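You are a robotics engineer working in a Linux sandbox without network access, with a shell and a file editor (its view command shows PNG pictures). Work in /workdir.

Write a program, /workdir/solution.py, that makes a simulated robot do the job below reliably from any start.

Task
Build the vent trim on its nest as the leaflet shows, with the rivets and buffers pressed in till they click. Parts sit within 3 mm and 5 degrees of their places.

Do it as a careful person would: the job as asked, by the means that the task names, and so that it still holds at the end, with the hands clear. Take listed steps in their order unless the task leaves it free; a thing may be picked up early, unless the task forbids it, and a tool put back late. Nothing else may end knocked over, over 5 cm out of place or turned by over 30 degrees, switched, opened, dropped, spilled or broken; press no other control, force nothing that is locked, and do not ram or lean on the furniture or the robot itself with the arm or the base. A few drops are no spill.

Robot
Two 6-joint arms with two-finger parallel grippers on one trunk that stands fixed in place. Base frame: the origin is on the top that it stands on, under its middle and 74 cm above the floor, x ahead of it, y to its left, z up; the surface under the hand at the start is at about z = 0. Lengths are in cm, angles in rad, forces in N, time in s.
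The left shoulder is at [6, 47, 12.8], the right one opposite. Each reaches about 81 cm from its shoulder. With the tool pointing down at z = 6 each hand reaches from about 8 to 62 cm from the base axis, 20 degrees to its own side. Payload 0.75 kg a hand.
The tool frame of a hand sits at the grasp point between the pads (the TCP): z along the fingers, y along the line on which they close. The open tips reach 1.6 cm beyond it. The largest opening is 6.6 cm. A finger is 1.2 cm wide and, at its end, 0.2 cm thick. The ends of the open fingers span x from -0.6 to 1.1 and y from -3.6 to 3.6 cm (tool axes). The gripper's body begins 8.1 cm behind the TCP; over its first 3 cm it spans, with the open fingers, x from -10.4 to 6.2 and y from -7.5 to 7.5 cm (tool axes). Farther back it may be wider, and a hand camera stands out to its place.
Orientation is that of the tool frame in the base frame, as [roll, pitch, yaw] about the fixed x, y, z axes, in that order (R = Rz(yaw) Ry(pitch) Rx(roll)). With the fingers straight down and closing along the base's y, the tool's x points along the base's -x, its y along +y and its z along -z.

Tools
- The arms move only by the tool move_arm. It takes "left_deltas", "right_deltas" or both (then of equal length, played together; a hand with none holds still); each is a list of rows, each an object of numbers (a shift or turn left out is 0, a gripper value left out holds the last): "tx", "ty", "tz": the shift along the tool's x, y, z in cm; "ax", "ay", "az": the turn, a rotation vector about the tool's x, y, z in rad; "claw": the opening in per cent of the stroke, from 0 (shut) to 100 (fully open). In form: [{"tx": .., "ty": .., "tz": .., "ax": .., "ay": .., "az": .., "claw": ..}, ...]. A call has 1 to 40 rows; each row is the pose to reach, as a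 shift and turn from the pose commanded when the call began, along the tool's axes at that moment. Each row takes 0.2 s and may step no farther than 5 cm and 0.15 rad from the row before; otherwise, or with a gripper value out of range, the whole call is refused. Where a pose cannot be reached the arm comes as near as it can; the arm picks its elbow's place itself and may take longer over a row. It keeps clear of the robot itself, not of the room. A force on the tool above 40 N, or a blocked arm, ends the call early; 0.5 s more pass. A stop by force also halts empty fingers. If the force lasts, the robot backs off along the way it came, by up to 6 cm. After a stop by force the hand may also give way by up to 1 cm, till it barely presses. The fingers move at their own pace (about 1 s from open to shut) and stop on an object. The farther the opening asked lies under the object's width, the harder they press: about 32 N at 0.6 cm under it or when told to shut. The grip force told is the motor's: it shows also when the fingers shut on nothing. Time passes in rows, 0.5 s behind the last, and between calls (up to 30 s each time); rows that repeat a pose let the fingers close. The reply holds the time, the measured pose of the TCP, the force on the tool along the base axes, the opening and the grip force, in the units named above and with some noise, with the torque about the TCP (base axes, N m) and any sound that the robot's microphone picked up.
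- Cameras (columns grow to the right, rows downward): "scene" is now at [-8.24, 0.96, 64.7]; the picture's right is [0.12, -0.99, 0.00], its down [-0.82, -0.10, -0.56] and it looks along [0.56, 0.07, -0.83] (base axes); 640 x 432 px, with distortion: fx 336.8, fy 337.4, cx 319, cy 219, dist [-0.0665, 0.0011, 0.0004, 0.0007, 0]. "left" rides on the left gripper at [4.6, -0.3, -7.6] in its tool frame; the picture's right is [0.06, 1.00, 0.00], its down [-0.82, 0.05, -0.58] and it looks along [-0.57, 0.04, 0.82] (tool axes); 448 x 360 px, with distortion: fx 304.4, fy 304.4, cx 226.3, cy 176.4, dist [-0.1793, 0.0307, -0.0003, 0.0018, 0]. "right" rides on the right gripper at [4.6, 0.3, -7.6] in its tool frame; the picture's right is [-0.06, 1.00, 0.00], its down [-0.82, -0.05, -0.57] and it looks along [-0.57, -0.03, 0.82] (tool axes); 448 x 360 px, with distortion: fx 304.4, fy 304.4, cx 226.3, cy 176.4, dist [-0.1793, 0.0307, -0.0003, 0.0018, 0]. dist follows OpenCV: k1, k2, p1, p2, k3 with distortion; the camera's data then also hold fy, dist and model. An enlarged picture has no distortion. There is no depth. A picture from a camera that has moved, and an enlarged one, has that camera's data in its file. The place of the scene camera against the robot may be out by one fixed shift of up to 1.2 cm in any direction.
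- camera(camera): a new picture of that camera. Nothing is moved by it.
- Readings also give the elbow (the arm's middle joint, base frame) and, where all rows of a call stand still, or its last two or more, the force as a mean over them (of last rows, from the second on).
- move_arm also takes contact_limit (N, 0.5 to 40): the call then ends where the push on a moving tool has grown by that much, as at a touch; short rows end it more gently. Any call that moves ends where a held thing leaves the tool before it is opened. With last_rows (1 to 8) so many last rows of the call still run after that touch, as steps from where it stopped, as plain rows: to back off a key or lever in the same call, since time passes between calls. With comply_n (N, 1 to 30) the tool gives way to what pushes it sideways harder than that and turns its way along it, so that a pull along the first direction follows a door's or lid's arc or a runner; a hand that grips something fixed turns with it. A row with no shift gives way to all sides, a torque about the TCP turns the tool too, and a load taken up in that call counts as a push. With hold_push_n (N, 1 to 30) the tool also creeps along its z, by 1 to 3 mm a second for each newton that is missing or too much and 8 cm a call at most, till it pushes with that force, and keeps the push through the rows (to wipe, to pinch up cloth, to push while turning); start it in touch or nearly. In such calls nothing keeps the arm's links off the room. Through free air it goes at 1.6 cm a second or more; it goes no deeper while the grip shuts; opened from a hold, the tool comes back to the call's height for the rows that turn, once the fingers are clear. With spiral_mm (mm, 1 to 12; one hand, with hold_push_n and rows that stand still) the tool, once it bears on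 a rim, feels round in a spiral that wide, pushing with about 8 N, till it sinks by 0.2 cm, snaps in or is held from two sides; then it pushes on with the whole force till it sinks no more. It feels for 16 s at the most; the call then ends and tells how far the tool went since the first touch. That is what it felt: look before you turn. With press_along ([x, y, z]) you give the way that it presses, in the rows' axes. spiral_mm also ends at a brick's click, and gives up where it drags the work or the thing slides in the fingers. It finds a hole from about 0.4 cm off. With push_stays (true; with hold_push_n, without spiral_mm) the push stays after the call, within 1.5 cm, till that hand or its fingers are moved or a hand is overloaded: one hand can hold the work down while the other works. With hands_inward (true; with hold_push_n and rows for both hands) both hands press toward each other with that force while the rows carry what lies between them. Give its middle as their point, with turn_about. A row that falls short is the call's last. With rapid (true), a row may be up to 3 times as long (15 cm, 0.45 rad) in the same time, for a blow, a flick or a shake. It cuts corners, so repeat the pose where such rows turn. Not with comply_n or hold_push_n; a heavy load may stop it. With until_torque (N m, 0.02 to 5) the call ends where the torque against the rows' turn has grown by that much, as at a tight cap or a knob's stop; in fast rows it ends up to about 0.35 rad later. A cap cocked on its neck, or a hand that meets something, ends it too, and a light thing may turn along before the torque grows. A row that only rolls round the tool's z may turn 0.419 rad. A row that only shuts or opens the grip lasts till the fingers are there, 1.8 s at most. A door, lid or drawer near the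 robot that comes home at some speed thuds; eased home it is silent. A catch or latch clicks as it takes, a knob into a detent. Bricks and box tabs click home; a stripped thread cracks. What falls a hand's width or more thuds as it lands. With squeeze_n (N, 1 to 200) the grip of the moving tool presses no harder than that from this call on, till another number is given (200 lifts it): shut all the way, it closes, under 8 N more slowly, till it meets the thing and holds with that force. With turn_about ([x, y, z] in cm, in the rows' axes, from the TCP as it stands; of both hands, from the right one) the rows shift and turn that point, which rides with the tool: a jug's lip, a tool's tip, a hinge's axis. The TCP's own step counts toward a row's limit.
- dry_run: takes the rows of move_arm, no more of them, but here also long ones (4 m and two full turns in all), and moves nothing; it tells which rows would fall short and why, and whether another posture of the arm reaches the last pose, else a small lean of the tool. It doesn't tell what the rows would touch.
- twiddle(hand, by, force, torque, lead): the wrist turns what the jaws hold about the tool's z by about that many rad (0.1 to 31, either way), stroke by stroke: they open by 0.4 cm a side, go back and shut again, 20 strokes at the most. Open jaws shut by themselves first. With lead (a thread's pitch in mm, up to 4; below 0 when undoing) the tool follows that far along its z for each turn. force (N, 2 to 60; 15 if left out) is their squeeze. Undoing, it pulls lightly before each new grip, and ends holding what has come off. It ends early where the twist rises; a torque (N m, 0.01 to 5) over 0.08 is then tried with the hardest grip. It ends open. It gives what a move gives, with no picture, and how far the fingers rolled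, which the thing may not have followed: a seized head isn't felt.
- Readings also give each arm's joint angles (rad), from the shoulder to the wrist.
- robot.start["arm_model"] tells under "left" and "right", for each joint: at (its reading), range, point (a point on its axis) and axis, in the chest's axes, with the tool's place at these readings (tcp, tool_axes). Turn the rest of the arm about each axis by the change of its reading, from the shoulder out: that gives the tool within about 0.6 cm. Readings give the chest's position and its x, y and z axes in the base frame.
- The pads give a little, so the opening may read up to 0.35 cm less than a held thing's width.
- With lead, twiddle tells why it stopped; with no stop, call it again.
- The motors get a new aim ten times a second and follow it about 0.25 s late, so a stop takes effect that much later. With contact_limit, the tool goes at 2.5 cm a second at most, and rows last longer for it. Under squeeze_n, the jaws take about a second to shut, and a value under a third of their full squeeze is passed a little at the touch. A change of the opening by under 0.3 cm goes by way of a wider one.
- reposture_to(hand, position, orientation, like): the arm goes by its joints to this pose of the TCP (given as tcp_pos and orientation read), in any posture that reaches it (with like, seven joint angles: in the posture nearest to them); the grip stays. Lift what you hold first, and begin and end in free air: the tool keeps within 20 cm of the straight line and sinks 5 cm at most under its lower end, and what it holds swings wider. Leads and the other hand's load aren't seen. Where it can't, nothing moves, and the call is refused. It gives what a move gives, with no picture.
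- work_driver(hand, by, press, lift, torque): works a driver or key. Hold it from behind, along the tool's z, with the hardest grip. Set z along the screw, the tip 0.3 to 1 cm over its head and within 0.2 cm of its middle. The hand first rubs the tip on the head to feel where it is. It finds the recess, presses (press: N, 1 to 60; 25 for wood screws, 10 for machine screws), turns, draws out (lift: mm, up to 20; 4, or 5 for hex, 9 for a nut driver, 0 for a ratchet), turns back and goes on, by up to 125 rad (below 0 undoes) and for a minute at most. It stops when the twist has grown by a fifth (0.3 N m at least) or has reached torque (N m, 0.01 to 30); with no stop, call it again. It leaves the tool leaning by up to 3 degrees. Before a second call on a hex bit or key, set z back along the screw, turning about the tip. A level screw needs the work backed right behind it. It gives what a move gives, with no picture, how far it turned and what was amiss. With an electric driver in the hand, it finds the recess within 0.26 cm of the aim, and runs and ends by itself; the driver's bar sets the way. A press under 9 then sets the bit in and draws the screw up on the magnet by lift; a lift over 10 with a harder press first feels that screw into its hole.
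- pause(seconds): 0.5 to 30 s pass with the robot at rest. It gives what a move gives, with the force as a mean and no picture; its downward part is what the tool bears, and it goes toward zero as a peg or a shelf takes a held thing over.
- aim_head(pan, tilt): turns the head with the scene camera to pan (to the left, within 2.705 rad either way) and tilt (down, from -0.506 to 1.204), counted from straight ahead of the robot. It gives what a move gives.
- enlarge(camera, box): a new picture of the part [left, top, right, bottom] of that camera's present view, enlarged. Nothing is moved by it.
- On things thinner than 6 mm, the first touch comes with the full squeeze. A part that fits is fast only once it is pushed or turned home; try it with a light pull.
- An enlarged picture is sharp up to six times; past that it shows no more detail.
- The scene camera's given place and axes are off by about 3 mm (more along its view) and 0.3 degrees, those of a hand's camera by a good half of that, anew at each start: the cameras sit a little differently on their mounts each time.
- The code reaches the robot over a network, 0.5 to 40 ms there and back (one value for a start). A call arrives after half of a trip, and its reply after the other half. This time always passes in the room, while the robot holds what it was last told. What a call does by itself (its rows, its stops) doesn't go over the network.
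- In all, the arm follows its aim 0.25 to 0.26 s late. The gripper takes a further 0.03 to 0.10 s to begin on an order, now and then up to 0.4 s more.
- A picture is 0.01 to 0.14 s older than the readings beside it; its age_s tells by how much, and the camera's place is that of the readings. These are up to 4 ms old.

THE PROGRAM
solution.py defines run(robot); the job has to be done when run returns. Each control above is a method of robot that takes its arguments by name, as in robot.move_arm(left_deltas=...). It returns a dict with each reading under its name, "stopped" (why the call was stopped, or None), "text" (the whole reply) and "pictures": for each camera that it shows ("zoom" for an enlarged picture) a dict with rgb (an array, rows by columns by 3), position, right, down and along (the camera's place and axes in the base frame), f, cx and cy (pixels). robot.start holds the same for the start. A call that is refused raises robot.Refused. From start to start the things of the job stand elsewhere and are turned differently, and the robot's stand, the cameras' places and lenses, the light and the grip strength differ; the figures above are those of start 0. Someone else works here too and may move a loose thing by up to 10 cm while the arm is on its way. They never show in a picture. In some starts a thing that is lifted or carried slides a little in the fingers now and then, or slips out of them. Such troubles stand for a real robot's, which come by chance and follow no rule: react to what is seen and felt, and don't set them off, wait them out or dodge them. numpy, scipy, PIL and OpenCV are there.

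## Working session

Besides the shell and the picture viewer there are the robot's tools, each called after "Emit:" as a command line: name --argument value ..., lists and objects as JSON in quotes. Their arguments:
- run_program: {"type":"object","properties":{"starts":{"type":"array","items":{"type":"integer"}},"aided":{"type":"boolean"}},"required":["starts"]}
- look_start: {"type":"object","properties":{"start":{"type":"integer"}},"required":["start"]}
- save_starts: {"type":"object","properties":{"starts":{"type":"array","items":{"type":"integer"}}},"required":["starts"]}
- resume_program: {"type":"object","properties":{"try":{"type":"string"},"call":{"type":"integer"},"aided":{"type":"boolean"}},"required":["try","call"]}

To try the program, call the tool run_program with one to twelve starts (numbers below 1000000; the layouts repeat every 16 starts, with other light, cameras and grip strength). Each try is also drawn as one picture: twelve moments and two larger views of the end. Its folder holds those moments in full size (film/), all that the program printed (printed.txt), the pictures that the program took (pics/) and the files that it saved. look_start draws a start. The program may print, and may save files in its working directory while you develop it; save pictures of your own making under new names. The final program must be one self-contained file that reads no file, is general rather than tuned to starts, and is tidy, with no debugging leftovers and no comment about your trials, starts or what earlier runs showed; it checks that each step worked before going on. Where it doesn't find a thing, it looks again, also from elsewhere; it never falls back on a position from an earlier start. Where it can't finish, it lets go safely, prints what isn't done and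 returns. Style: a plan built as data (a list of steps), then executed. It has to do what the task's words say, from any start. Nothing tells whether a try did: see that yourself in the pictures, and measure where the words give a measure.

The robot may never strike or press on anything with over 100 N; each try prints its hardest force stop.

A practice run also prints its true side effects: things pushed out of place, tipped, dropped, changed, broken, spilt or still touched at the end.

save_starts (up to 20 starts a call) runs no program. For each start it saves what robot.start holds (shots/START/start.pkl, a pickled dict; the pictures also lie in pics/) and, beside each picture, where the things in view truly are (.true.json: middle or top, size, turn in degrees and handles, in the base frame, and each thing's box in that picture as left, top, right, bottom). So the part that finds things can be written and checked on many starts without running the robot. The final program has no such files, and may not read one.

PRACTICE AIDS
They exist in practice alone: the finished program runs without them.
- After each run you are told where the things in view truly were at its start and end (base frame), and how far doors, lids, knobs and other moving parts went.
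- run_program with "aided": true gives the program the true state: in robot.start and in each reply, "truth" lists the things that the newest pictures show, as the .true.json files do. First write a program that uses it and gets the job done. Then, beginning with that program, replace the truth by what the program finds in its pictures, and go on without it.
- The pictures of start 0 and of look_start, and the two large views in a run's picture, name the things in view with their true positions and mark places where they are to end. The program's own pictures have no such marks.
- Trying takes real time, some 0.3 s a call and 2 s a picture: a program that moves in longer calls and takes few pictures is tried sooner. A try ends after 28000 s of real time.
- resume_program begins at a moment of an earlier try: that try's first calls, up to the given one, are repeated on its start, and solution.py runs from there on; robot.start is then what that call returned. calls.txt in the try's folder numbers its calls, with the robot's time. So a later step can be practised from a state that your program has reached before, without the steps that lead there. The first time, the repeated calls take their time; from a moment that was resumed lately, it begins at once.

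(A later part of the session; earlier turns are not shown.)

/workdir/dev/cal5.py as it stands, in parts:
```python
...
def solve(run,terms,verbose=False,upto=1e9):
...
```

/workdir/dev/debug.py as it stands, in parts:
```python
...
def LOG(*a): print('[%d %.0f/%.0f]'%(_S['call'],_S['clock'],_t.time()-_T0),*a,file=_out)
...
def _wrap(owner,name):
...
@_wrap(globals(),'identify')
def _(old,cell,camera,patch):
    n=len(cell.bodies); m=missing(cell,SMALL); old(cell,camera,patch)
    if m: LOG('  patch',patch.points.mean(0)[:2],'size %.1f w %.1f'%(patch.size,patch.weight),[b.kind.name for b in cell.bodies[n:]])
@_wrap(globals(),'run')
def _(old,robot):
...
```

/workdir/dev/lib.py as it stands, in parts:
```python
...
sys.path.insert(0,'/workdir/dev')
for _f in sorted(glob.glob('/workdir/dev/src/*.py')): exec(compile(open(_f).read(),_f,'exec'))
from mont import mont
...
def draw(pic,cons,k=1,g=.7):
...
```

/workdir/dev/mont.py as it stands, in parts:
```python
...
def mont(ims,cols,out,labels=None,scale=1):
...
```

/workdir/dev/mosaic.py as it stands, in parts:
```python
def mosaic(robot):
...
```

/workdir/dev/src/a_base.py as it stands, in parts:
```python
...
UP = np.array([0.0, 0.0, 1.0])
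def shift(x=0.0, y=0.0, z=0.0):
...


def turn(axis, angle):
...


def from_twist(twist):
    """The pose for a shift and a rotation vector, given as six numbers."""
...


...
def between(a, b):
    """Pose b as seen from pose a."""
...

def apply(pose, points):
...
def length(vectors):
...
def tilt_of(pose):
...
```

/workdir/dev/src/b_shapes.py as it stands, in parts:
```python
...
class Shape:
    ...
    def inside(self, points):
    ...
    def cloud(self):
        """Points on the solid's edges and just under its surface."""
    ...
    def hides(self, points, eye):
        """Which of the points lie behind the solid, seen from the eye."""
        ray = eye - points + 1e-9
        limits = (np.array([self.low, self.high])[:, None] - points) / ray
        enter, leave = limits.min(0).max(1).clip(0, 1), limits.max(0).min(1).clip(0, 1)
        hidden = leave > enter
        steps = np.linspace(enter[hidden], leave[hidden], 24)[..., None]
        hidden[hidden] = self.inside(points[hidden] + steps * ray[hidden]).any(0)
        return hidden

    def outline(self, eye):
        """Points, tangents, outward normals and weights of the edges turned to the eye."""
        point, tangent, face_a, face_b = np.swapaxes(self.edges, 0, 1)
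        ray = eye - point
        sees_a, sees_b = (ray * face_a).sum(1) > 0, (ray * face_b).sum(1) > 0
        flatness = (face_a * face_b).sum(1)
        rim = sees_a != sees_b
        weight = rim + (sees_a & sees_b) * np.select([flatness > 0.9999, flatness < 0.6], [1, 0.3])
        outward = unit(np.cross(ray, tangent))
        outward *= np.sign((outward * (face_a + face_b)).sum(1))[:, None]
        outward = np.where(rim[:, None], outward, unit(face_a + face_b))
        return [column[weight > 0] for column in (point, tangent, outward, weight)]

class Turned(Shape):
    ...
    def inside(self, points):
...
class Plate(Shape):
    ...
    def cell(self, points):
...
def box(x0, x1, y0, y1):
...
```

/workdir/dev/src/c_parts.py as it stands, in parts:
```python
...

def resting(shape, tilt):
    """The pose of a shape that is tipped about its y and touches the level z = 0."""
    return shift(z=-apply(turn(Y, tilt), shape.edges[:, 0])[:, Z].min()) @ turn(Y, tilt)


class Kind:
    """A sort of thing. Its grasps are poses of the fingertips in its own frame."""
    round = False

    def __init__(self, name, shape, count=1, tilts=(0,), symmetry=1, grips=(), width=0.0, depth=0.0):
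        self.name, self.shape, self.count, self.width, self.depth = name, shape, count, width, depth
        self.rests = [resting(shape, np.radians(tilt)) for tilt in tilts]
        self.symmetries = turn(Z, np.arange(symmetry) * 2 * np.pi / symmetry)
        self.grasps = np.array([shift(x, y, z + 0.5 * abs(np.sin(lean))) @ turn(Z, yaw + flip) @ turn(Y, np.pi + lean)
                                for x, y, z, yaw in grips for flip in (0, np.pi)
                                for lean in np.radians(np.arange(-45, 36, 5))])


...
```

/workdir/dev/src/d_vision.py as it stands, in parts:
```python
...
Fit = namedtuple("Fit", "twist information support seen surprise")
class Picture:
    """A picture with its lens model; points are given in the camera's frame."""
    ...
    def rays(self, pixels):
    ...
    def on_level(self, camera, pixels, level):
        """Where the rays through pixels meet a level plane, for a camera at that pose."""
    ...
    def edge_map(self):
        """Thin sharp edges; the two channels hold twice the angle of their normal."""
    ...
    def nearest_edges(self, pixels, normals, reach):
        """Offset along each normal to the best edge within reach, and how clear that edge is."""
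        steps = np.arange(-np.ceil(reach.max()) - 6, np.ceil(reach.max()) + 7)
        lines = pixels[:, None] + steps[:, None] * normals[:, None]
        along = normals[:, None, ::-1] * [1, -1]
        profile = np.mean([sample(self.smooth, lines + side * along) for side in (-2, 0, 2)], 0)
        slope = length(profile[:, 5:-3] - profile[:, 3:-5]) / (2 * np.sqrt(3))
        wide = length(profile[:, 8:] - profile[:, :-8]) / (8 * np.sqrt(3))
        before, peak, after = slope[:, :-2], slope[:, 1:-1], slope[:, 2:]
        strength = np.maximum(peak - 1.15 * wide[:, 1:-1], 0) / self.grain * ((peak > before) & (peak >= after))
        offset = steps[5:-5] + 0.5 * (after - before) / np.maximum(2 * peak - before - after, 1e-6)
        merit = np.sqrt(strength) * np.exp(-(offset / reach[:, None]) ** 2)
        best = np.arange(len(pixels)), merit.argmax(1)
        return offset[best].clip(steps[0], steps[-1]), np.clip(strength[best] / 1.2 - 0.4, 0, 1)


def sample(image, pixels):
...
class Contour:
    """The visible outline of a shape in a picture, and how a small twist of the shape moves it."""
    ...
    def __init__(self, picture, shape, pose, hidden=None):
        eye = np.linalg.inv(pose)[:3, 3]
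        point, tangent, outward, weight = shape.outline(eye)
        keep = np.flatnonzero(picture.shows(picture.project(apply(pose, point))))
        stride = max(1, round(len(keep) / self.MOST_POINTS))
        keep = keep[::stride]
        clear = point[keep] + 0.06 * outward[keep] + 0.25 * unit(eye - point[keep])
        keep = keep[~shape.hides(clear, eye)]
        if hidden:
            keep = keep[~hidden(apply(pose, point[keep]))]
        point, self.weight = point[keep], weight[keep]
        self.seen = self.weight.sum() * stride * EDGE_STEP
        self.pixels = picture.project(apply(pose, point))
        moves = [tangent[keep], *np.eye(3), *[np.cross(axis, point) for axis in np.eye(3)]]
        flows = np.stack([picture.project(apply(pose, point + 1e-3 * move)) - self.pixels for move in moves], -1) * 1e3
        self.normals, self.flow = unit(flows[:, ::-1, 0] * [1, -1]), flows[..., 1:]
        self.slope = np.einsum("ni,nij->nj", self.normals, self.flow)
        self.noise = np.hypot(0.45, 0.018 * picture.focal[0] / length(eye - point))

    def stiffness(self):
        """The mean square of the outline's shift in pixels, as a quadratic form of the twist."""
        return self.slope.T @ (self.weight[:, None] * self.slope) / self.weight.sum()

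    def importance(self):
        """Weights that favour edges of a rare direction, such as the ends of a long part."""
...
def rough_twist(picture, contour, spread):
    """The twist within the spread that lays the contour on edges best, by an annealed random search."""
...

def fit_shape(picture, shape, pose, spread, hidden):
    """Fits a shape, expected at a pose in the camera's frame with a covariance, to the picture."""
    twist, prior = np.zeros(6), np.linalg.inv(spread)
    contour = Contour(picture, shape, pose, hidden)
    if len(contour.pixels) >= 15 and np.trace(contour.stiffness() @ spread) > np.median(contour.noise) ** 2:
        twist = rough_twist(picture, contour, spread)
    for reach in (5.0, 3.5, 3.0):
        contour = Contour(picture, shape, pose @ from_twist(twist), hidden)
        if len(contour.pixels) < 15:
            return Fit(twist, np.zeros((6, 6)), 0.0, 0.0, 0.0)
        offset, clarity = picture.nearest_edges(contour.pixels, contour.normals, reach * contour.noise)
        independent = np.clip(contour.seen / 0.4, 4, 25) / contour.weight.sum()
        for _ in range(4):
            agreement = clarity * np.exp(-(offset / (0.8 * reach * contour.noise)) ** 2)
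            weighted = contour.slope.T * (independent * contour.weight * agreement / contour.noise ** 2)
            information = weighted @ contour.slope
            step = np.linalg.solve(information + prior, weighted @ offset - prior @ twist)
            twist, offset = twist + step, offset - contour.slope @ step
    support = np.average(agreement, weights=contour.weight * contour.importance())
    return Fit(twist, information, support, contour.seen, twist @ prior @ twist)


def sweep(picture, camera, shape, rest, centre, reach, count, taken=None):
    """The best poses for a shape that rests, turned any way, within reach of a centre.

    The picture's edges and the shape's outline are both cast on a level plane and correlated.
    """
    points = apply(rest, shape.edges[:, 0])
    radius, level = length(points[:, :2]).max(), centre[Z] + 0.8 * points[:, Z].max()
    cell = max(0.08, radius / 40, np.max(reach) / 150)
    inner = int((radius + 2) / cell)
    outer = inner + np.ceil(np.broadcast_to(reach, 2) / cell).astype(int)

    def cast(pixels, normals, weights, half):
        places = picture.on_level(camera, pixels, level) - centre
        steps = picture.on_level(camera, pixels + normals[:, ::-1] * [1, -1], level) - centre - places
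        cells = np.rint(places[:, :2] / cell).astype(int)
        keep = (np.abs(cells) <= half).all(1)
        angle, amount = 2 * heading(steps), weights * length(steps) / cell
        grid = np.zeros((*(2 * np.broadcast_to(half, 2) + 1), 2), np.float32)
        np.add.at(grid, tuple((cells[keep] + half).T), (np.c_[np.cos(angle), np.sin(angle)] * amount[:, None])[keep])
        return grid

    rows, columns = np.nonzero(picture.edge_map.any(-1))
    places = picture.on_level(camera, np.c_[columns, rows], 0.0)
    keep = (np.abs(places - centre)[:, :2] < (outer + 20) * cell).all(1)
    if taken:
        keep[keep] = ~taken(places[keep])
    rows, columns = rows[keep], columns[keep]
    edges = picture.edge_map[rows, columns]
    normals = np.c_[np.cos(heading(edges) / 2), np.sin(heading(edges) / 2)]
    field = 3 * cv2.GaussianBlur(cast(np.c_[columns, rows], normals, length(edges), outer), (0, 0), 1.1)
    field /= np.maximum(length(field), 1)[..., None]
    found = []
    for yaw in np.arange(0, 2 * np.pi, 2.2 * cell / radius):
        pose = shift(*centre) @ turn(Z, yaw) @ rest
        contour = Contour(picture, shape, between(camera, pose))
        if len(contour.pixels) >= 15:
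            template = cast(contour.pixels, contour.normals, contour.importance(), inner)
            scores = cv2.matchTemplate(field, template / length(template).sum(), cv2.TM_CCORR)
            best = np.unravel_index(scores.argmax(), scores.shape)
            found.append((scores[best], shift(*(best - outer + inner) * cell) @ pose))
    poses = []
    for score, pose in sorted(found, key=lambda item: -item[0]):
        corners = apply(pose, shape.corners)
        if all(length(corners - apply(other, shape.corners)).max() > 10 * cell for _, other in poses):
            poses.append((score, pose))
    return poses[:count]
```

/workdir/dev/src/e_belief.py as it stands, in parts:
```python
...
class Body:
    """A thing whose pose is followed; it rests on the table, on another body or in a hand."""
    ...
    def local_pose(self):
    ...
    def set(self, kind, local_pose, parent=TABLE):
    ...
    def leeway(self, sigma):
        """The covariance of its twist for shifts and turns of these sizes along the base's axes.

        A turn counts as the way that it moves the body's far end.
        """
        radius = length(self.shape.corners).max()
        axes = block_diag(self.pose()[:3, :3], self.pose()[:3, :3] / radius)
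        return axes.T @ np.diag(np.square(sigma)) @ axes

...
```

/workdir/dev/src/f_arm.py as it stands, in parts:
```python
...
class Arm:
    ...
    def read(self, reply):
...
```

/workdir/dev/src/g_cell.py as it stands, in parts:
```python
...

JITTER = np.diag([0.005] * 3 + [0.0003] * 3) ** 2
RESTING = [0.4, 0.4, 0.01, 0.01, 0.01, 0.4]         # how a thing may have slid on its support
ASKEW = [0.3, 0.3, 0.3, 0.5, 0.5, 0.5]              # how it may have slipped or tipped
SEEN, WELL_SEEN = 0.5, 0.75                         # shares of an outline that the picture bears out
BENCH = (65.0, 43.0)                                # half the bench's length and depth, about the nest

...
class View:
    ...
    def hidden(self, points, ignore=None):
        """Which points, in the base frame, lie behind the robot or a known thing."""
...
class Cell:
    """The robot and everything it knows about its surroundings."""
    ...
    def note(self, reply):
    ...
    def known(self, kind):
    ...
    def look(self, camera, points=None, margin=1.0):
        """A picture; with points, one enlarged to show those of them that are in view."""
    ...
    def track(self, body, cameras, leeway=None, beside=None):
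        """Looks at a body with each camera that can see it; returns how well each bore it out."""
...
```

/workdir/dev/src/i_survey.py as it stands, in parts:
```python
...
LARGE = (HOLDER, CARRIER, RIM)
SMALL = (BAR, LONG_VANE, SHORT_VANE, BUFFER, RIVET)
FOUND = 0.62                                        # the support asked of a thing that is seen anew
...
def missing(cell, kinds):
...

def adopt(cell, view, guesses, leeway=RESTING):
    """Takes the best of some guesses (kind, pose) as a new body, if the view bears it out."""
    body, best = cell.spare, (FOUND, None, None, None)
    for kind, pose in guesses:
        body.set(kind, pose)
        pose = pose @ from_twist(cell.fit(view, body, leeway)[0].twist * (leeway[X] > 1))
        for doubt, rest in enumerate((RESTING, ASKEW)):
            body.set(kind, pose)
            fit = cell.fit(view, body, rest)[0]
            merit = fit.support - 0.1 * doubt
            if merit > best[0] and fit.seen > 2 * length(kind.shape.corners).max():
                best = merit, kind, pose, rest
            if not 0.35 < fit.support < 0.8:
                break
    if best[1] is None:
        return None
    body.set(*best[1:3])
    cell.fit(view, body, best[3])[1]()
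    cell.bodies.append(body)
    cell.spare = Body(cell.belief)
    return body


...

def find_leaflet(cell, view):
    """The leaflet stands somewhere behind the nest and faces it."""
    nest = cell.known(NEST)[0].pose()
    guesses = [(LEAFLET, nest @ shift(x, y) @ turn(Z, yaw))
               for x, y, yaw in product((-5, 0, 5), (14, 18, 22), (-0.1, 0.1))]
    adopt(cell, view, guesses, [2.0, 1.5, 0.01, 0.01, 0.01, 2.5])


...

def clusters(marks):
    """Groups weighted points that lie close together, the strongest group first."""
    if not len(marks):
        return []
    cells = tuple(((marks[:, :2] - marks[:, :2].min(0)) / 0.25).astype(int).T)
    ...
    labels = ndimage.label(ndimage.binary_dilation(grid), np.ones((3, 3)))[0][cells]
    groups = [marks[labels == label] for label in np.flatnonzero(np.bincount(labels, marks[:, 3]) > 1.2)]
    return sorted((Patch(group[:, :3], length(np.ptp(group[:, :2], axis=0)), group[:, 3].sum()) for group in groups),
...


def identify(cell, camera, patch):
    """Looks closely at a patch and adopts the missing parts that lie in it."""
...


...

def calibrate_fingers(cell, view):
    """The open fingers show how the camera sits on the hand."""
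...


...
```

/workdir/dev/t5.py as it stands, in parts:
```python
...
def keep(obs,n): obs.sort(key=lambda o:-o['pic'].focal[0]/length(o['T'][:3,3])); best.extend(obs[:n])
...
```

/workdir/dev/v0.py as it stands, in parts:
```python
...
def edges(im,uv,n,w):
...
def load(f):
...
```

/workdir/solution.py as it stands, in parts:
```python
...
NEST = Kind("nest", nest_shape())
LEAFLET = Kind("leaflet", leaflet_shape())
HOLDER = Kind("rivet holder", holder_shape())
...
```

View /tmp/a.png

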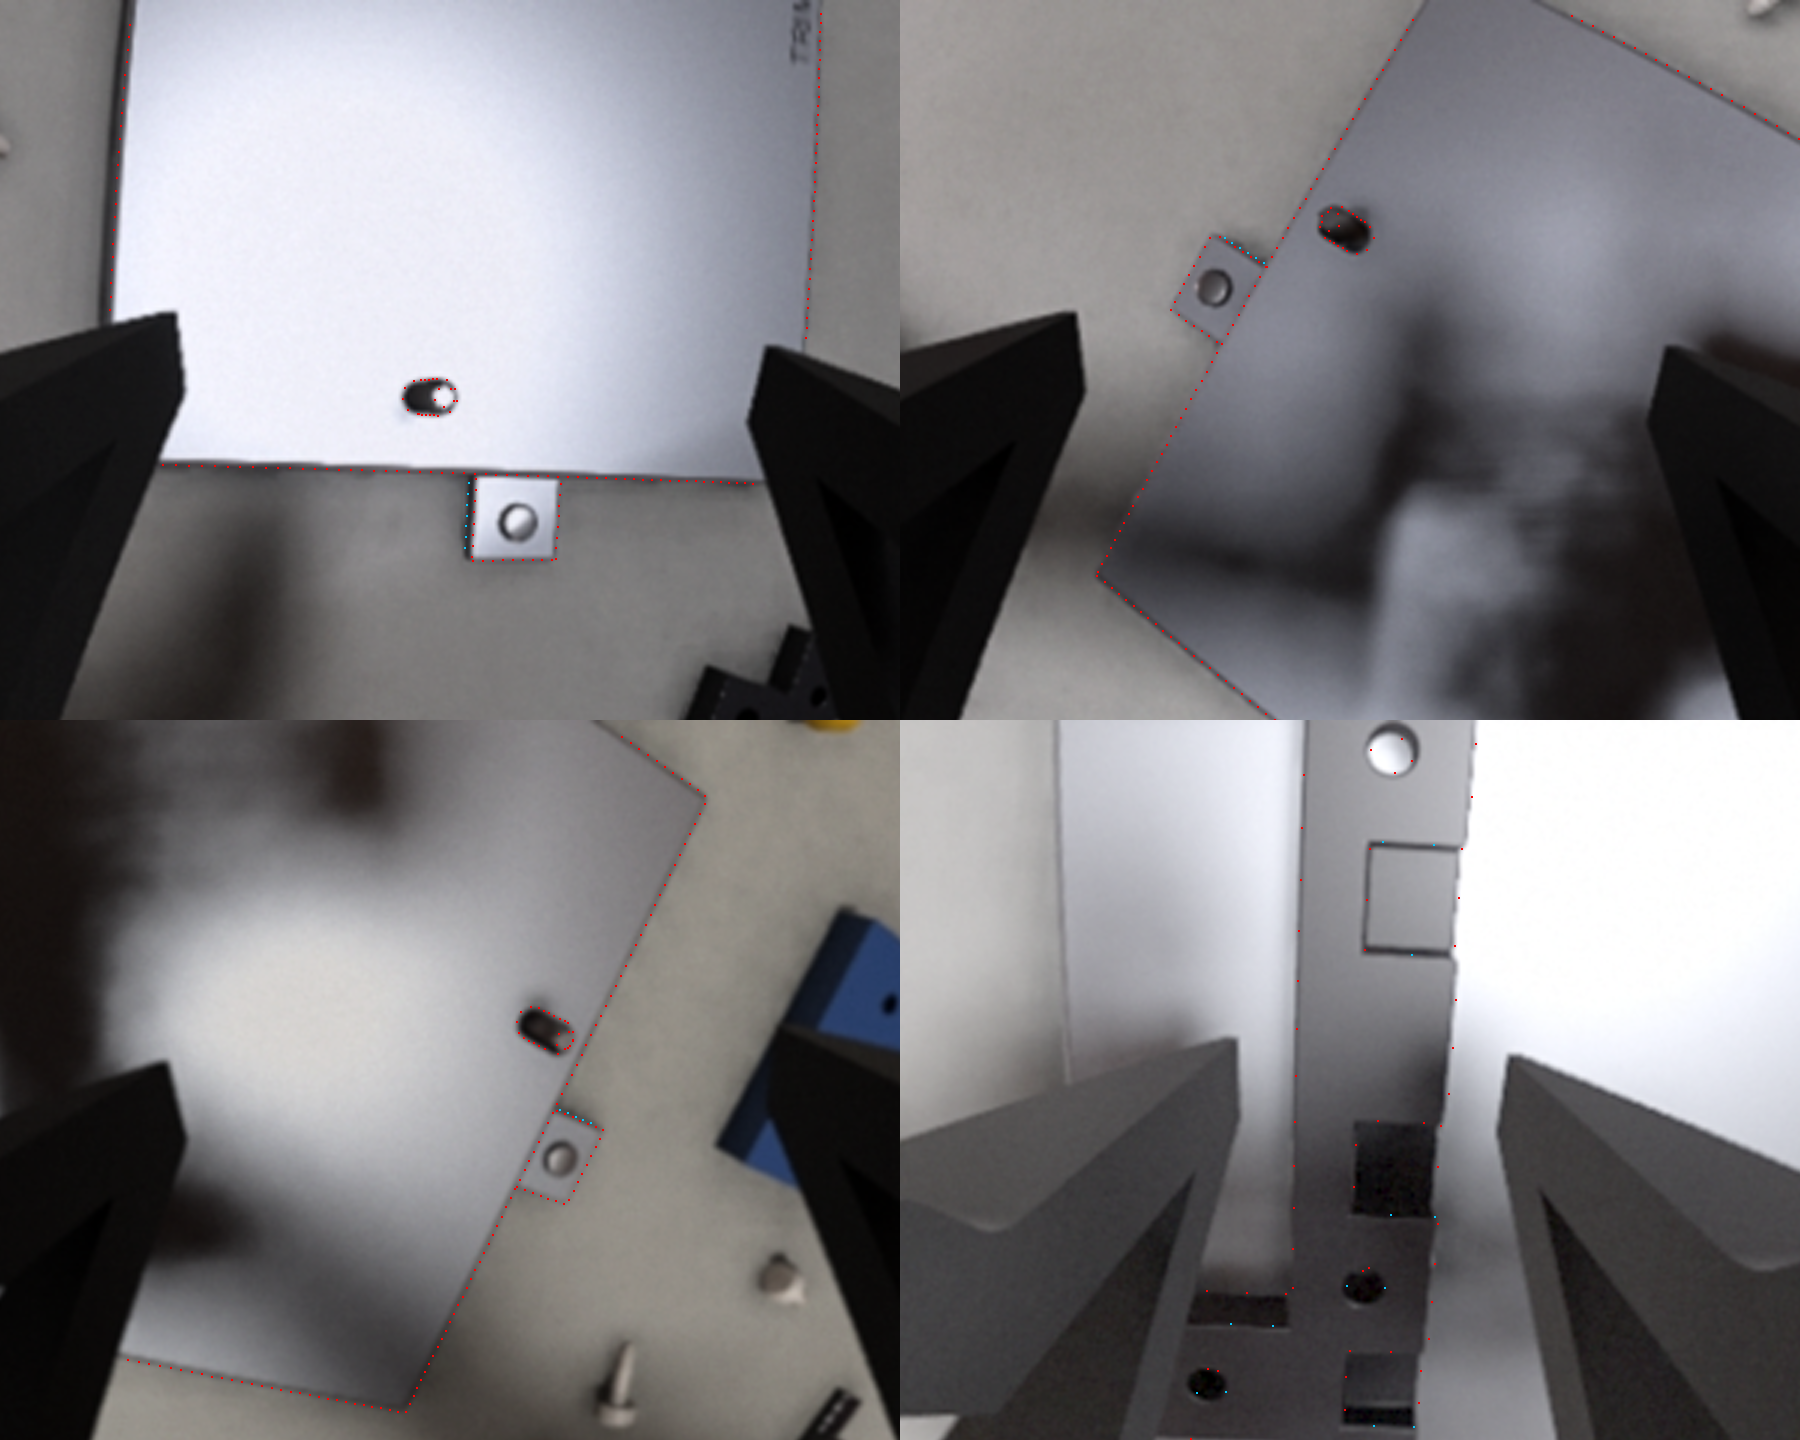

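```bash
cd /workdir/dev; export OMP_NUM_THREADS=1 OPENBLAS_NUM_THREADS=1; cat > ed.py <<'E'
def rep(f,*pairs):
    p='/workdir/dev/'+(f if '.py' in f else __import__('glob').glob('/workdir/dev/src/%s_*.py'%f)[0][13:]); s=open(p).read()
    for a,b in zip(pairs[::2],pairs[1::2]):
        if isinstance(a,tuple):
            i=s.index(a[0]); j=s.index(a[1],i+1) if a[1] else len(s); s=s[:i]+b+s[j:]
        else:
            assert s.count(a)==1,(s.count(a),a); s=s.replace(a,b)
    open(p,'w').write(s)
E
python3 - <<'E'
from ed import rep
rep('d','''        point, self.weight = point[keep], weight[keep]
''','''        point, tangent, outward, self.weight = point[keep], tangent[keep], outward[keep], weight[keep]
''','moves = [tangent[keep], *np.eye(3)','moves = [tangent, outward, *np.eye(3)','flows[..., 1:]','flows[..., 2:]',
'''length(eye - point))

    def stiffness''','''length(eye - point))
        silhouette = np.abs(((eye - point) * outward).sum(1)) < 1e-6
        self.swell = silhouette * np.sign((flows[..., 1] * self.normals).sum(1)) * 1.5 * self.noise

    def stiffness''',
('def fit_shape','def sweep'),'''def fit_shape(picture, shape, pose, spread, hidden):
    """Fits a shape, expected at a pose in the camera's frame with a covariance, to the picture.

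    Glare and rounded edges make an outline swell or shrink; that is fitted too, as a seventh unknown.
    """
    state, prior = np.zeros(7), block_diag(np.linalg.inv(spread), 1.0)
    contour = Contour(picture, shape, pose, hidden)
    if len(contour.pixels) >= 15 and np.trace(contour.stiffness() @ spread) > np.median(contour.noise) ** 2:
        state[:6] = rough_twist(picture, contour, spread)
    for reach in (5.0, 3.5, 3.0):
        contour = Contour(picture, shape, pose @ from_twist(state[:6]), hidden)
        if len(contour.pixels) < 15:
            return Fit(state[:6], np.zeros((6, 6)), 0.0, 0.0, 0.0)
        offset, clarity = picture.nearest_edges(contour.pixels, contour.normals, reach * contour.noise)
        offset, slope = offset - contour.swell * state[6], np.c_[contour.slope, contour.swell]
        independent = np.clip(contour.seen / 0.6, 4, 12) / contour.weight.sum()
        for _ in range(4):
            agreement = clarity * np.exp(-(offset / (0.8 * reach * contour.noise)) ** 2)
            weighted = slope.T * (independent * contour.weight * agreement / contour.noise ** 2)
            certainty = weighted @ slope + prior
            step = np.linalg.solve(certainty, weighted @ offset - prior @ state)
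            state, offset = state + step, offset - slope @ step
    twist, prior = state[:6], prior[:6, :6]
    information = np.linalg.inv(np.linalg.inv(certainty)[:6, :6]) - prior
    support = np.average(agreement, weights=contour.weight * contour.importance())
    return Fit(twist, information, support, contour.seen, twist @ prior @ twist)


''',
'def sweep(picture, camera, shape, rest, centre, reach, count, taken=None):','def sweep(picture, camera, kind, rest, centre, reach, count, mask=True):',
'The best poses for a shape that rests','The best poses for a thing that rests',
'    points = apply(rest, shape.edges[:, 0])\n','    shape = kind.shape\n    points = apply(rest, shape.edges[:, 0])\n',
'picture.edge_map.any(-1))','picture.edge_map.any(-1) & mask)',
'''    if taken:
        keep[keep] = ~taken(places[keep])
''','',
'np.c_[columns, rows], 0.0)\n    keep = (np.abs(places - centre)[:, :2] < (outer + 20) * cell)','np.c_[columns, rows], level)\n    keep = (np.abs(places - centre)[:, :2] < outer * cell)',
'    for yaw in np.arange(0, 2 * np.pi, 2.2 * cell / radius):','    alike = len(kind.symmetries) if abs(rest[Z, Z]) > 0.99 else 1\n    for yaw in np.arange(0, 2 * np.pi / alike, 2.2 * cell / radius):',
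'''        profile = np.mean([sample(self.smooth, lines + side * along) for side in (-2, 0, 2)], 0)
''','''        profiles = [sample(self.smooth, lines + side * along) for side in (-1.5, 0, 1.5)]
        profile, drift = np.mean(profiles, 0), length(profiles[2] - profiles[0])[:, 5:-5] / (3 * np.sqrt(3))
''',
'''        strength = np.maximum(peak - 1.15 * wide[:, 1:-1], 0) / self.grain * ((peak > before) & (peak >= after))
''','''        aligned = (peak > before) & (peak >= after) & (drift < 0.5 * peak + 0.5 * self.grain)
        strength = aligned * np.maximum(peak - 1.15 * wide[:, 1:-1], 0) / self.grain
''')
rep('c',('def resting','class Kind'),'''def resting(shape, tilt):
    """The pose of a shape that is tipped about its y and lies on the level z = 0, about the origin."""
    points = apply(turn(Y, tilt), shape.edges[:, 0])
    return shift(-(points[:, X].min() + points[:, X].max()) / 2, 0, -points[:, Z].min()) @ turn(Y, tilt)


''')
rep('e',"along the base's axes.","along its parent's axes.",
'''        radius = length(self.shape.corners).max()
        axes = block_diag(self.pose()[:3, :3], self.pose()[:3, :3] / radius)''','''        turned = self.local_pose()[:3, :3]
        axes = block_diag(turned, turned / length(self.shape.corners).max())''')
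rep('g','[0.005] * 3 + [0.0003] * 3','[0.012] * 3 + [0.0008] * 3',
'''        return hidden


''','''        return hidden

    def bare(self, level):
        """A mask of the pixels that should show the bare bench or, at its level, the bare nest."""
        pixels = np.stack(np.meshgrid(*[np.arange(2, size, 4) for size in self.picture.size]), -1)
        points = self.picture.on_level(self.pose(), pixels.reshape(-1, 2), level)
        local = apply(np.linalg.inv(self.cell.known(NEST)[0].pose()), points)
        bare = NEST.shape.inside(local - 0.1 * UP) if level else (np.abs(local[:, :2]) < BENCH - 1.5).all(1)
        bare[bare] = ~self.hidden(points[bare])
        bare = cv2.erode(np.uint8(bare).reshape(pixels.shape[:2]), np.ones((3, 3)))
        return cv2.resize(bare, None, fx=4, fy=4, interpolation=cv2.INTER_NEAREST, dst=None)


'''.replace("cv2.resize(bare, None, fx=4, fy=4, interpolation=cv2.INTER_NEAREST, dst=None)","cv2.resize(bare, self.picture.size, interpolation=cv2.INTER_NEAREST) > 0"),
'BENCH = (65.0, 43.0)        ','BENCH = np.array([65.0, 43.0])',
'np.array([65.0, 43.0])                        #','np.array([65.0, 43.0])                      #')
rep('i',('def adopt','def find_leaflet'),'''def collides(cell, kind, pose):
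    """Whether a thing at this pose would lie inside a known one."""
    points = apply(pose, kind.shape.cloud[::1 + len(kind.shape.cloud) // 300])
    return any(body.shape.inside(apply(np.linalg.inv(body.pose()), points)).mean() > 0.1 for body in cell.bodies)


def adopt(cell, view, guesses, leeways=(RESTING,)):
    """Takes the best of some guesses (kind, pose) as a new body, if the view bears it out."""
    body, options = cell.spare, []
    for kind, pose in guesses:
        for doubt, leeway in enumerate(leeways):
            body.set(kind, pose)
            fit = cell.fit(view, body, leeway)[0]
            support = fit.support - 0.12 * doubt
            if support > FOUND and fit.seen > 2 * length(kind.shape.corners).max():
                if kind is LEAFLET or not collides(cell, kind, pose @ from_twist(fit.twist)):
                    options.append(((support - SEEN) * np.sqrt(fit.seen), support, kind, pose, leeway))
            if not 0.35 < fit.support < 0.8:
                break
    if not options:
        return None
    _, body.support, kind, pose, leeway = max(options, key=lambda option: option[0])
    body.set(kind, pose)
    cell.fit(view, body, leeway)[1]()
    cell.bodies.append(body)
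    cell.spare = Body(cell.belief)
    return body


def find_large(cell, view, kind):
    for _, pose in sweep(view.picture, view.pose(), kind, np.eye(4), np.array([34.0, 0, 0]), (38, 66), 6):
        close = cell.look(view.camera, apply(pose, kind.shape.corners), 2.5)
        poses = sweep(close.picture, close.pose(), kind, np.eye(4), pose[:3, 3], 2.5, 2)
        if adopt(cell, close, [(kind, pose) for _, pose in poses], (RESTING, ASKEW)):
            return


''',
('    guesses = [(LEAFLET','def clusters'),'''    poses = []
    for x, y, yaw in product((-5, 0, 5), (14, 18, 22), (-0.1, 0.1)):
        cell.spare.set(LEAFLET, nest @ shift(x, y) @ turn(Z, yaw))
        fit, _ = cell.fit(view, cell.spare, [2.0, 1.5, 0.01, 0.01, 0.01, 2.5])
        poses.append(cell.spare.pose() @ from_twist(fit.twist))
    adopt(cell, view, [(LEAFLET, pose) for pose in poses])


def stray_edges(view, level):
    """Rows of (x, y, z, length) for the edges on a level that no known thing explains."""
    strength, camera = length(view.picture.edge_map), view.pose()
    rows, columns = np.nonzero((strength > 0.3) & view.bare(level))
    points = view.picture.on_level(camera, np.c_[columns, rows], level + 0.6)
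    return np.c_[points, strength[rows, columns] * length(points - camera[:3, 3]) / view.picture.focal[0]]


''',
('def identify','def calibrate_fingers'),'''def identify(cell, camera, patch, level):
    """Looks closely at a patch and adopts the parts that lie in it."""
    view = cell.look(camera, patch.points, 2.0)
    centre = np.r_[(patch.points.min(0) + patch.points.max(0))[:2] / 2, level]
    reach = np.ptp(patch.points[:, :2], axis=0) / 2 + 0.8
    pixels = view.pixels(patch.points).clip(0, view.picture.size - 1).astype(int)
    for _ in range(6):
        bare = view.bare(level)
        left = patch.points[bare[pixels[:, 1], pixels[:, 0]]]
        if len(left) * patch.weight < LEAST_PATCH * len(patch.points) / 2:
            return
        size, guesses = length(np.ptp(left, axis=0)), []
        for kind in SMALL:
            if length(kind.shape.high - kind.shape.low) < 2 * size + 2:
                found = [option for rest in kind.rests
                         for option in sweep(view.picture, view.pose(), kind, rest, centre, reach, 2, bare)]
                best = sorted(found, key=lambda option: -option[0])[:4 if kind.round else 2]
                guesses += [(kind, pose) for score, pose in best if score > 0.25]
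        if not adopt(cell, view, guesses, (RESTING, ASKEW)):
            return


def scan(cell, camera, level=0.0):
    """Searches all that a camera sees for the things that are missing."""
    if missing(cell, LARGE):
        view = cell.look(camera)
        for kind in missing(cell, LARGE):
            find_large(cell, view, kind)
    if missing(cell, SMALL):
        tiles = 3 if camera == "scene" else 2
        views = [cell.enlarge(camera, (np.array(tile) + 0.5) / tiles * cell.lenses[camera].size, 1.04 / tiles)
                 for tile in product(range(tiles), repeat=2)]
        for patch in clusters(np.concatenate([stray_edges(view, level) for view in views]))[:25]:
            identify(cell, camera, patch, level)


''','marks[:, 3]) > 1.2)','marks[:, 3]) > LEAST_PATCH)','\nPatch = ','LEAST_PATCH = 1.2                                   # the length of stray edges that is worth a look\n\nPatch = ')
rep('debug.py',('def _(old,cell,camera,patch):',"@_wrap(globals(),'run')"),'''def _(old,cell,camera,patch,*a):
    n=len(cell.bodies); old(cell,camera,patch,*a)
    LOG('  patch',patch.points.mean(0)[:2],'size %.1f w %.1f'%(patch.size,patch.weight),[b.kind.name for b in cell.bodies[n:]])
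''')
E
cat > offscan.py <<'E'
from lib import *
cv2.setNumThreads(1)
class Rob:
    def __init__(s,run):
        M=s.M=pickle.load(open('/workdir/runs/%s/mosaic.pkl'%run,'rb')); s.start=M['start']; s.full=M['pics'][0]; s.P=Picture(s.full); s.f=1900.; s.c=np.array([2100,1450])
        s.can=np.zeros((2900,4200,3),np.uint8)
        for p in M['pics'][1:]:
            k=s.f/p['f']; A=np.array([[k,0,s.c[0]-k*p['cx']],[0,k,s.c[1]-k*p['cy']]]); cv2.warpAffine(np.asarray(p['rgb']),A,(4200,2900),s.can,cv2.INTER_CUBIC,cv2.BORDER_TRANSPARENT)
        s.grain=np.median([Picture(p).grain for p in M['pics'][1::5]]); s.n=0
    def camera(s,camera): return dict(pictures=dict(scene=s.full))
    def enlarge(s,camera,box):
        s.n+=1; r=s.P.rays([((box[0]+box[2])/2,(box[1]+box[3])/2),(box[0],(box[1]+box[3])/2),(box[2],(box[1]+box[3])/2)])[:,:2]; f=640/(r[2,0]-r[1,0]); c=np.array([320,217])-f*r[0]; k=s.f/f
        m=int(np.ceil(k)); A=np.array([[k/m,0,s.c[0]-k*c[0]-k*(m-1)/2/m],[0,k/m,s.c[1]-k*c[1]-k*(m-1)/2/m]])
        im=cv2.resize(cv2.warpAffine(s.can,A,(640*m,435*m),flags=cv2.INTER_CUBIC|cv2.WARP_INVERSE_MAP),(640,435),interpolation=cv2.INTER_AREA).astype('f4')
        if k>1.3: im=cv2.GaussianBlur(im,(0,0),.6)+np.random.default_rng(s.n).normal(size=im.shape)*(s.grain-.15)*4
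        return dict(pictures=dict(zoom=dict(s.M['pics'][1],rgb=im.clip(0,255),f=f,cx=c[0],cy=c[1])))
def centre(b): return apply(b.pose(),(b.shape.low+b.shape.high)/2)[0]
if __name__=='__main__':
  ims=[];L=[]
  for run in sys.argv[2:]:
    R=Rob(run); cell=Cell(R); cell.note(R.M['state']); t=time.time()
    find_large(cell,cell.look('scene'),NEST); cell.track(cell.known(NEST)[0],['scene']); find_leaflet(cell,cell.look('scene')); t1=time.time()
    scan(cell,'scene'); s=''; TR=list(R.M['truth'])
    for b in cell.bodies:
        m=[x for x in TR if x['name'].endswith(b.kind.name) and length((centre(b)-x['centre'])[:2])<2.2]
        ok=bool(m) or b.kind in(NEST,LEAFLET,HOLDER)
        if m: TR.remove(m[0])
        bad=m and b.kind is not LEAFLET and abs(np.degrees(tilt_of(b.pose()))-m[0]['tilt'])>3
        s+=' %s%.0f'%(b.kind.name[:3],100*b.support)+('' if ok else '(FALSE %s)'%centre(b)[:2].round())+('(tilt %.0f/%d)'%(np.degrees(tilt_of(b.pose())),m[0]['tilt']) if bad else '')
        if not ok or bad or b.support<.72 and b.kind is not LEAFLET:
            v=cell.look('scene',apply(b.pose(),b.shape.corners)); c=Contour(v.picture,b.shape,between(v.pose(),b.pose())); c.pixels=c.pixels[::2]; ims.append(draw(v.picture,[(c,(0,255,0))])[137:297,220:420]); L.append('%s %s %.2f %s'%(run[-2:],b.kind.name,b.support,'' if ok else 'FALSE'))
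    for x in TR:
        if x['name']!='leaflet': v=cell.look('scene',np.array([x['centre']])); ims.append(draw(v.picture,[])[137:297,220:420]); L.append(run[-2:]+' MISSED '+x['name'])
    print(run,s,'MISSED',[(x['name'],x['centre']) for x in TR],'t %.0f+%.0f'%(t1-t,time.time()-t1),'pics',R.n,flush=True)
    pickle.dump([(b.kind.name,b.pose()) for b in cell.bodies],open('/workdir/runs/%s/bodies.pkl'%run,'wb'))
  if ims: mont(ims,5,sys.argv[1],L,1.5)
E
python3 offscan.py /tmp/a.png 011_start32 012_start33 012_start34 & python3 offscan.py /tmp/b.png 013_start35 015_start36 015_start37; wait
```

```text
011_start32  nes88 lea64 riv97 car86 rim81 lon82 sho84 buf80 lon79 clo87 sho69 riv65(tilt 45/77) riv71 buf82 riv79 riv63 riv65(tilt 45/77) MISSED [('push rivet', [45.2, -16.2, 0.5])] t 15+279 pics 45
013_start35  nes88 riv79 car85 rim77 riv76(FALSE [69.  8.]) lon83 clo74 lon78 sho74 sho84 riv73 riv66 buf94 riv66 buf96 riv74 MISSED [('push rivet', [56.9, -31.8, 0.5]), ('push rivet', [20.3, -10.8, 0.5])] t 15+288 pics 44
012_start33  nes82 lea66 riv85 car80 rim79 sho91 lon78 lon82 clo86 sho87 riv71 riv67 riv71 riv68 buf83 buf86 riv67 riv78 MISSED [] t 10+210 pics 44
015_start36  nes89 lea63 riv95 car81 rim81 clo75 lon76 lon80 sho77 riv68 sho89 riv83 buf82 riv71 buf83 riv76 riv73 MISSED [('push rivet', [49.6, 8.2, 0.5])] t 10+230 pics 42
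Still running in the background as job /tmp/bash_jobs.1000/ac637eb7ebef (pid 3141).
```

```bash
cd /workdir/dev; ls -la . src; wc -l src/*; ps aux | grep offscan | head; cat /tmp/bash_jobs.1000/ac637eb7ebef/stdout | tail -60
```

```text
.:
total 1508
drwxr-xr-x 3 agent agent    4096 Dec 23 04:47 .
drwxr-xr-x 7 agent agent    4096 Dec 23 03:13 ..
-rw-r--r-- 1 agent agent     299 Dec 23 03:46 build.py
-rw-r--r-- 1 agent agent 1366933 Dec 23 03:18 cal1.pkl
-rw-r--r-- 1 agent agent    2834 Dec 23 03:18 cal1.py
-rw-r--r-- 1 agent agent    2218 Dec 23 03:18 cal2.py
-rw-r--r-- 1 agent agent    2571 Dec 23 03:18 cal3.py
-rw-r--r-- 1 agent agent     896 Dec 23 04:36 cal4.py
-rw-r--r-- 1 agent agent    2907 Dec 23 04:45 cal5.py
-rw-r--r-- 1 agent agent    5194 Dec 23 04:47 debug.py
-rw-r--r-- 1 agent agent     411 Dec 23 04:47 ed.py
-rw-r--r-- 1 agent agent    1245 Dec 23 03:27 fr.py
-rw-r--r-- 1 agent agent    1390 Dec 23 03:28 fr2.py
-rw-r--r-- 1 agent agent    2283 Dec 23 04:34 lib.py
-rw-r--r-- 1 agent agent    2651 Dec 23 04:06 mock.py
-rw-r--r-- 1 agent agent     912 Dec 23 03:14 mont.py
-rw-r--r-- 1 agent agent     407 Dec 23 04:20 mosaic.py
-rw-r--r-- 1 agent agent    3062 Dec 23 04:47 offscan.py
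-rw-r--r-- 1 agent agent     388 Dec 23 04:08 p1.py
-rw-r--r-- 1 agent agent     850 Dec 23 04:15 p2.py
-rw-r--r-- 1 agent agent    1807 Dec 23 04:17 p3.py
-rw-r--r-- 1 agent agent    1364 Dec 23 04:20 p4.py
-rw-r--r-- 1 agent agent    1616 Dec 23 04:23 p5.py
-rw-r--r-- 1 agent agent    5082 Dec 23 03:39 probe_lib.py
-rw-r--r-- 1 agent agent    2246 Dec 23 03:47 shapefit.py
-rw-r--r-- 1 agent agent     408 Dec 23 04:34 show.py
drwxr-xr-x 2 agent agent    4096 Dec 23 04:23 src
-rw-r--r-- 1 agent agent    2276 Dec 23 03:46 t1.py
-rw-r--r-- 1 agent agent     615 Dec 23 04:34 t10.py
-rw-r--r-- 1 agent agent     719 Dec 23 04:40 t11.py
-rw-r--r-- 1 agent agent     447 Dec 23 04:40 t12.py
-rw-r--r-- 1 agent agent     609 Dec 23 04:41 t13.py
-rw-r--r-- 1 agent agent     602 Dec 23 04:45 t14.py
-rw-r--r-- 1 agent agent     799 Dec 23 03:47 t2.py
-rw-r--r-- 1 agent agent    1516 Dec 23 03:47 t3.py
-rw-r--r-- 1 agent agent    3232 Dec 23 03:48 t4.py
-rw-r--r-- 1 agent agent    1847 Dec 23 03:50 t5.py
-rw-r--r-- 1 agent agent     552 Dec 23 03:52 t6.py
-rw-r--r-- 1 agent agent    1512 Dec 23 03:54 t7.py
-rw-r--r-- 1 agent agent     902 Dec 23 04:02 t8.py
-rw-r--r-- 1 agent agent     671 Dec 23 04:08 t9.py
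-rw-r--r-- 1 agent agent    2866 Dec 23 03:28 v0.py

src:
total 112
drwxr-xr-x 2 agent agent  4096 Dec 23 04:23 .
drwxr-xr-x 3 agent agent  4096 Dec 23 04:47 ..
-rw-r--r-- 1 agent agent  4306 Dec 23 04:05 a_base.py
-rw-r--r-- 1 agent agent  7973 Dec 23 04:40 b_shapes.py
-rw-r--r-- 1 agent agent  6734 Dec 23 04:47 c_parts.py
-rw-r--r-- 1 agent agent 12350 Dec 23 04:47 d_vision.py
-rw-r--r-- 1 agent agent  4152 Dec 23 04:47 e_belief.py
-rw-r--r-- 1 agent agent  7375 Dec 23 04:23 f_arm.py
-rw-r--r-- 1 agent agent  9611 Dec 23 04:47 g_cell.py
-rw-r--r-- 1 agent agent  4773 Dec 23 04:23 h_routes.py
-rw-r--r-- 1 agent agent  7638 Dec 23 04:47 i_survey.py
-rw-r--r-- 1 agent agent  4719 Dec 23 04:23 j_grasps.py
-rw-r--r-- 1 agent agent  6256 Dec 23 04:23 k_handling.py
-rw-r--r-- 1 agent agent  1052 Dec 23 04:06 l_task.py
  121 src/a_base.py
  179 src/b_shapes.py
  137 src/c_parts.py
  216 src/d_vision.py
  109 src/e_belief.py
  145 src/f_arm.py
  191 src/g_cell.py
   92 src/h_routes.py
  164 src/i_survey.py
   93 src/j_grasps.py
  148 src/k_handling.py
   20 src/l_task.py
 1615 total
agent     3170  0.0  0.0   4320  2668 ?        S    04:57   0:00 grep offscan
011_start32  nes88 lea64 riv97 car86 rim81 lon82 sho84 buf80 lon79 clo87 sho69 riv65(tilt 45/77) riv71 buf82 riv79 riv63 riv65(tilt 45/77) MISSED [('push rivet', [45.2, -16.2, 0.5])] t 15+279 pics 45
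013_start35  nes88 riv79 car85 rim77 riv76(FALSE [69.  8.]) lon83 clo74 lon78 sho74 sho84 riv73 riv66 buf94 riv66 buf96 riv74 MISSED [('push rivet', [56.9, -31.8, 0.5]), ('push rivet', [20.3, -10.8, 0.5])] t 15+288 pics 44
012_start33  nes82 lea66 riv85 car80 rim79 sho91 lon78 lon82 clo86 sho87 riv71 riv67 riv71 riv68 buf83 buf86 riv67 riv78 MISSED [] t 10+210 pics 44
015_start36  nes89 lea63 riv95 car81 rim81 clo75 lon76 lon80 sho77 riv68 sho89 riv83 buf82 riv71 buf83 riv76 riv73 MISSED [('push rivet', [49.6, 8.2, 0.5])] t 10+230 pics 42
```

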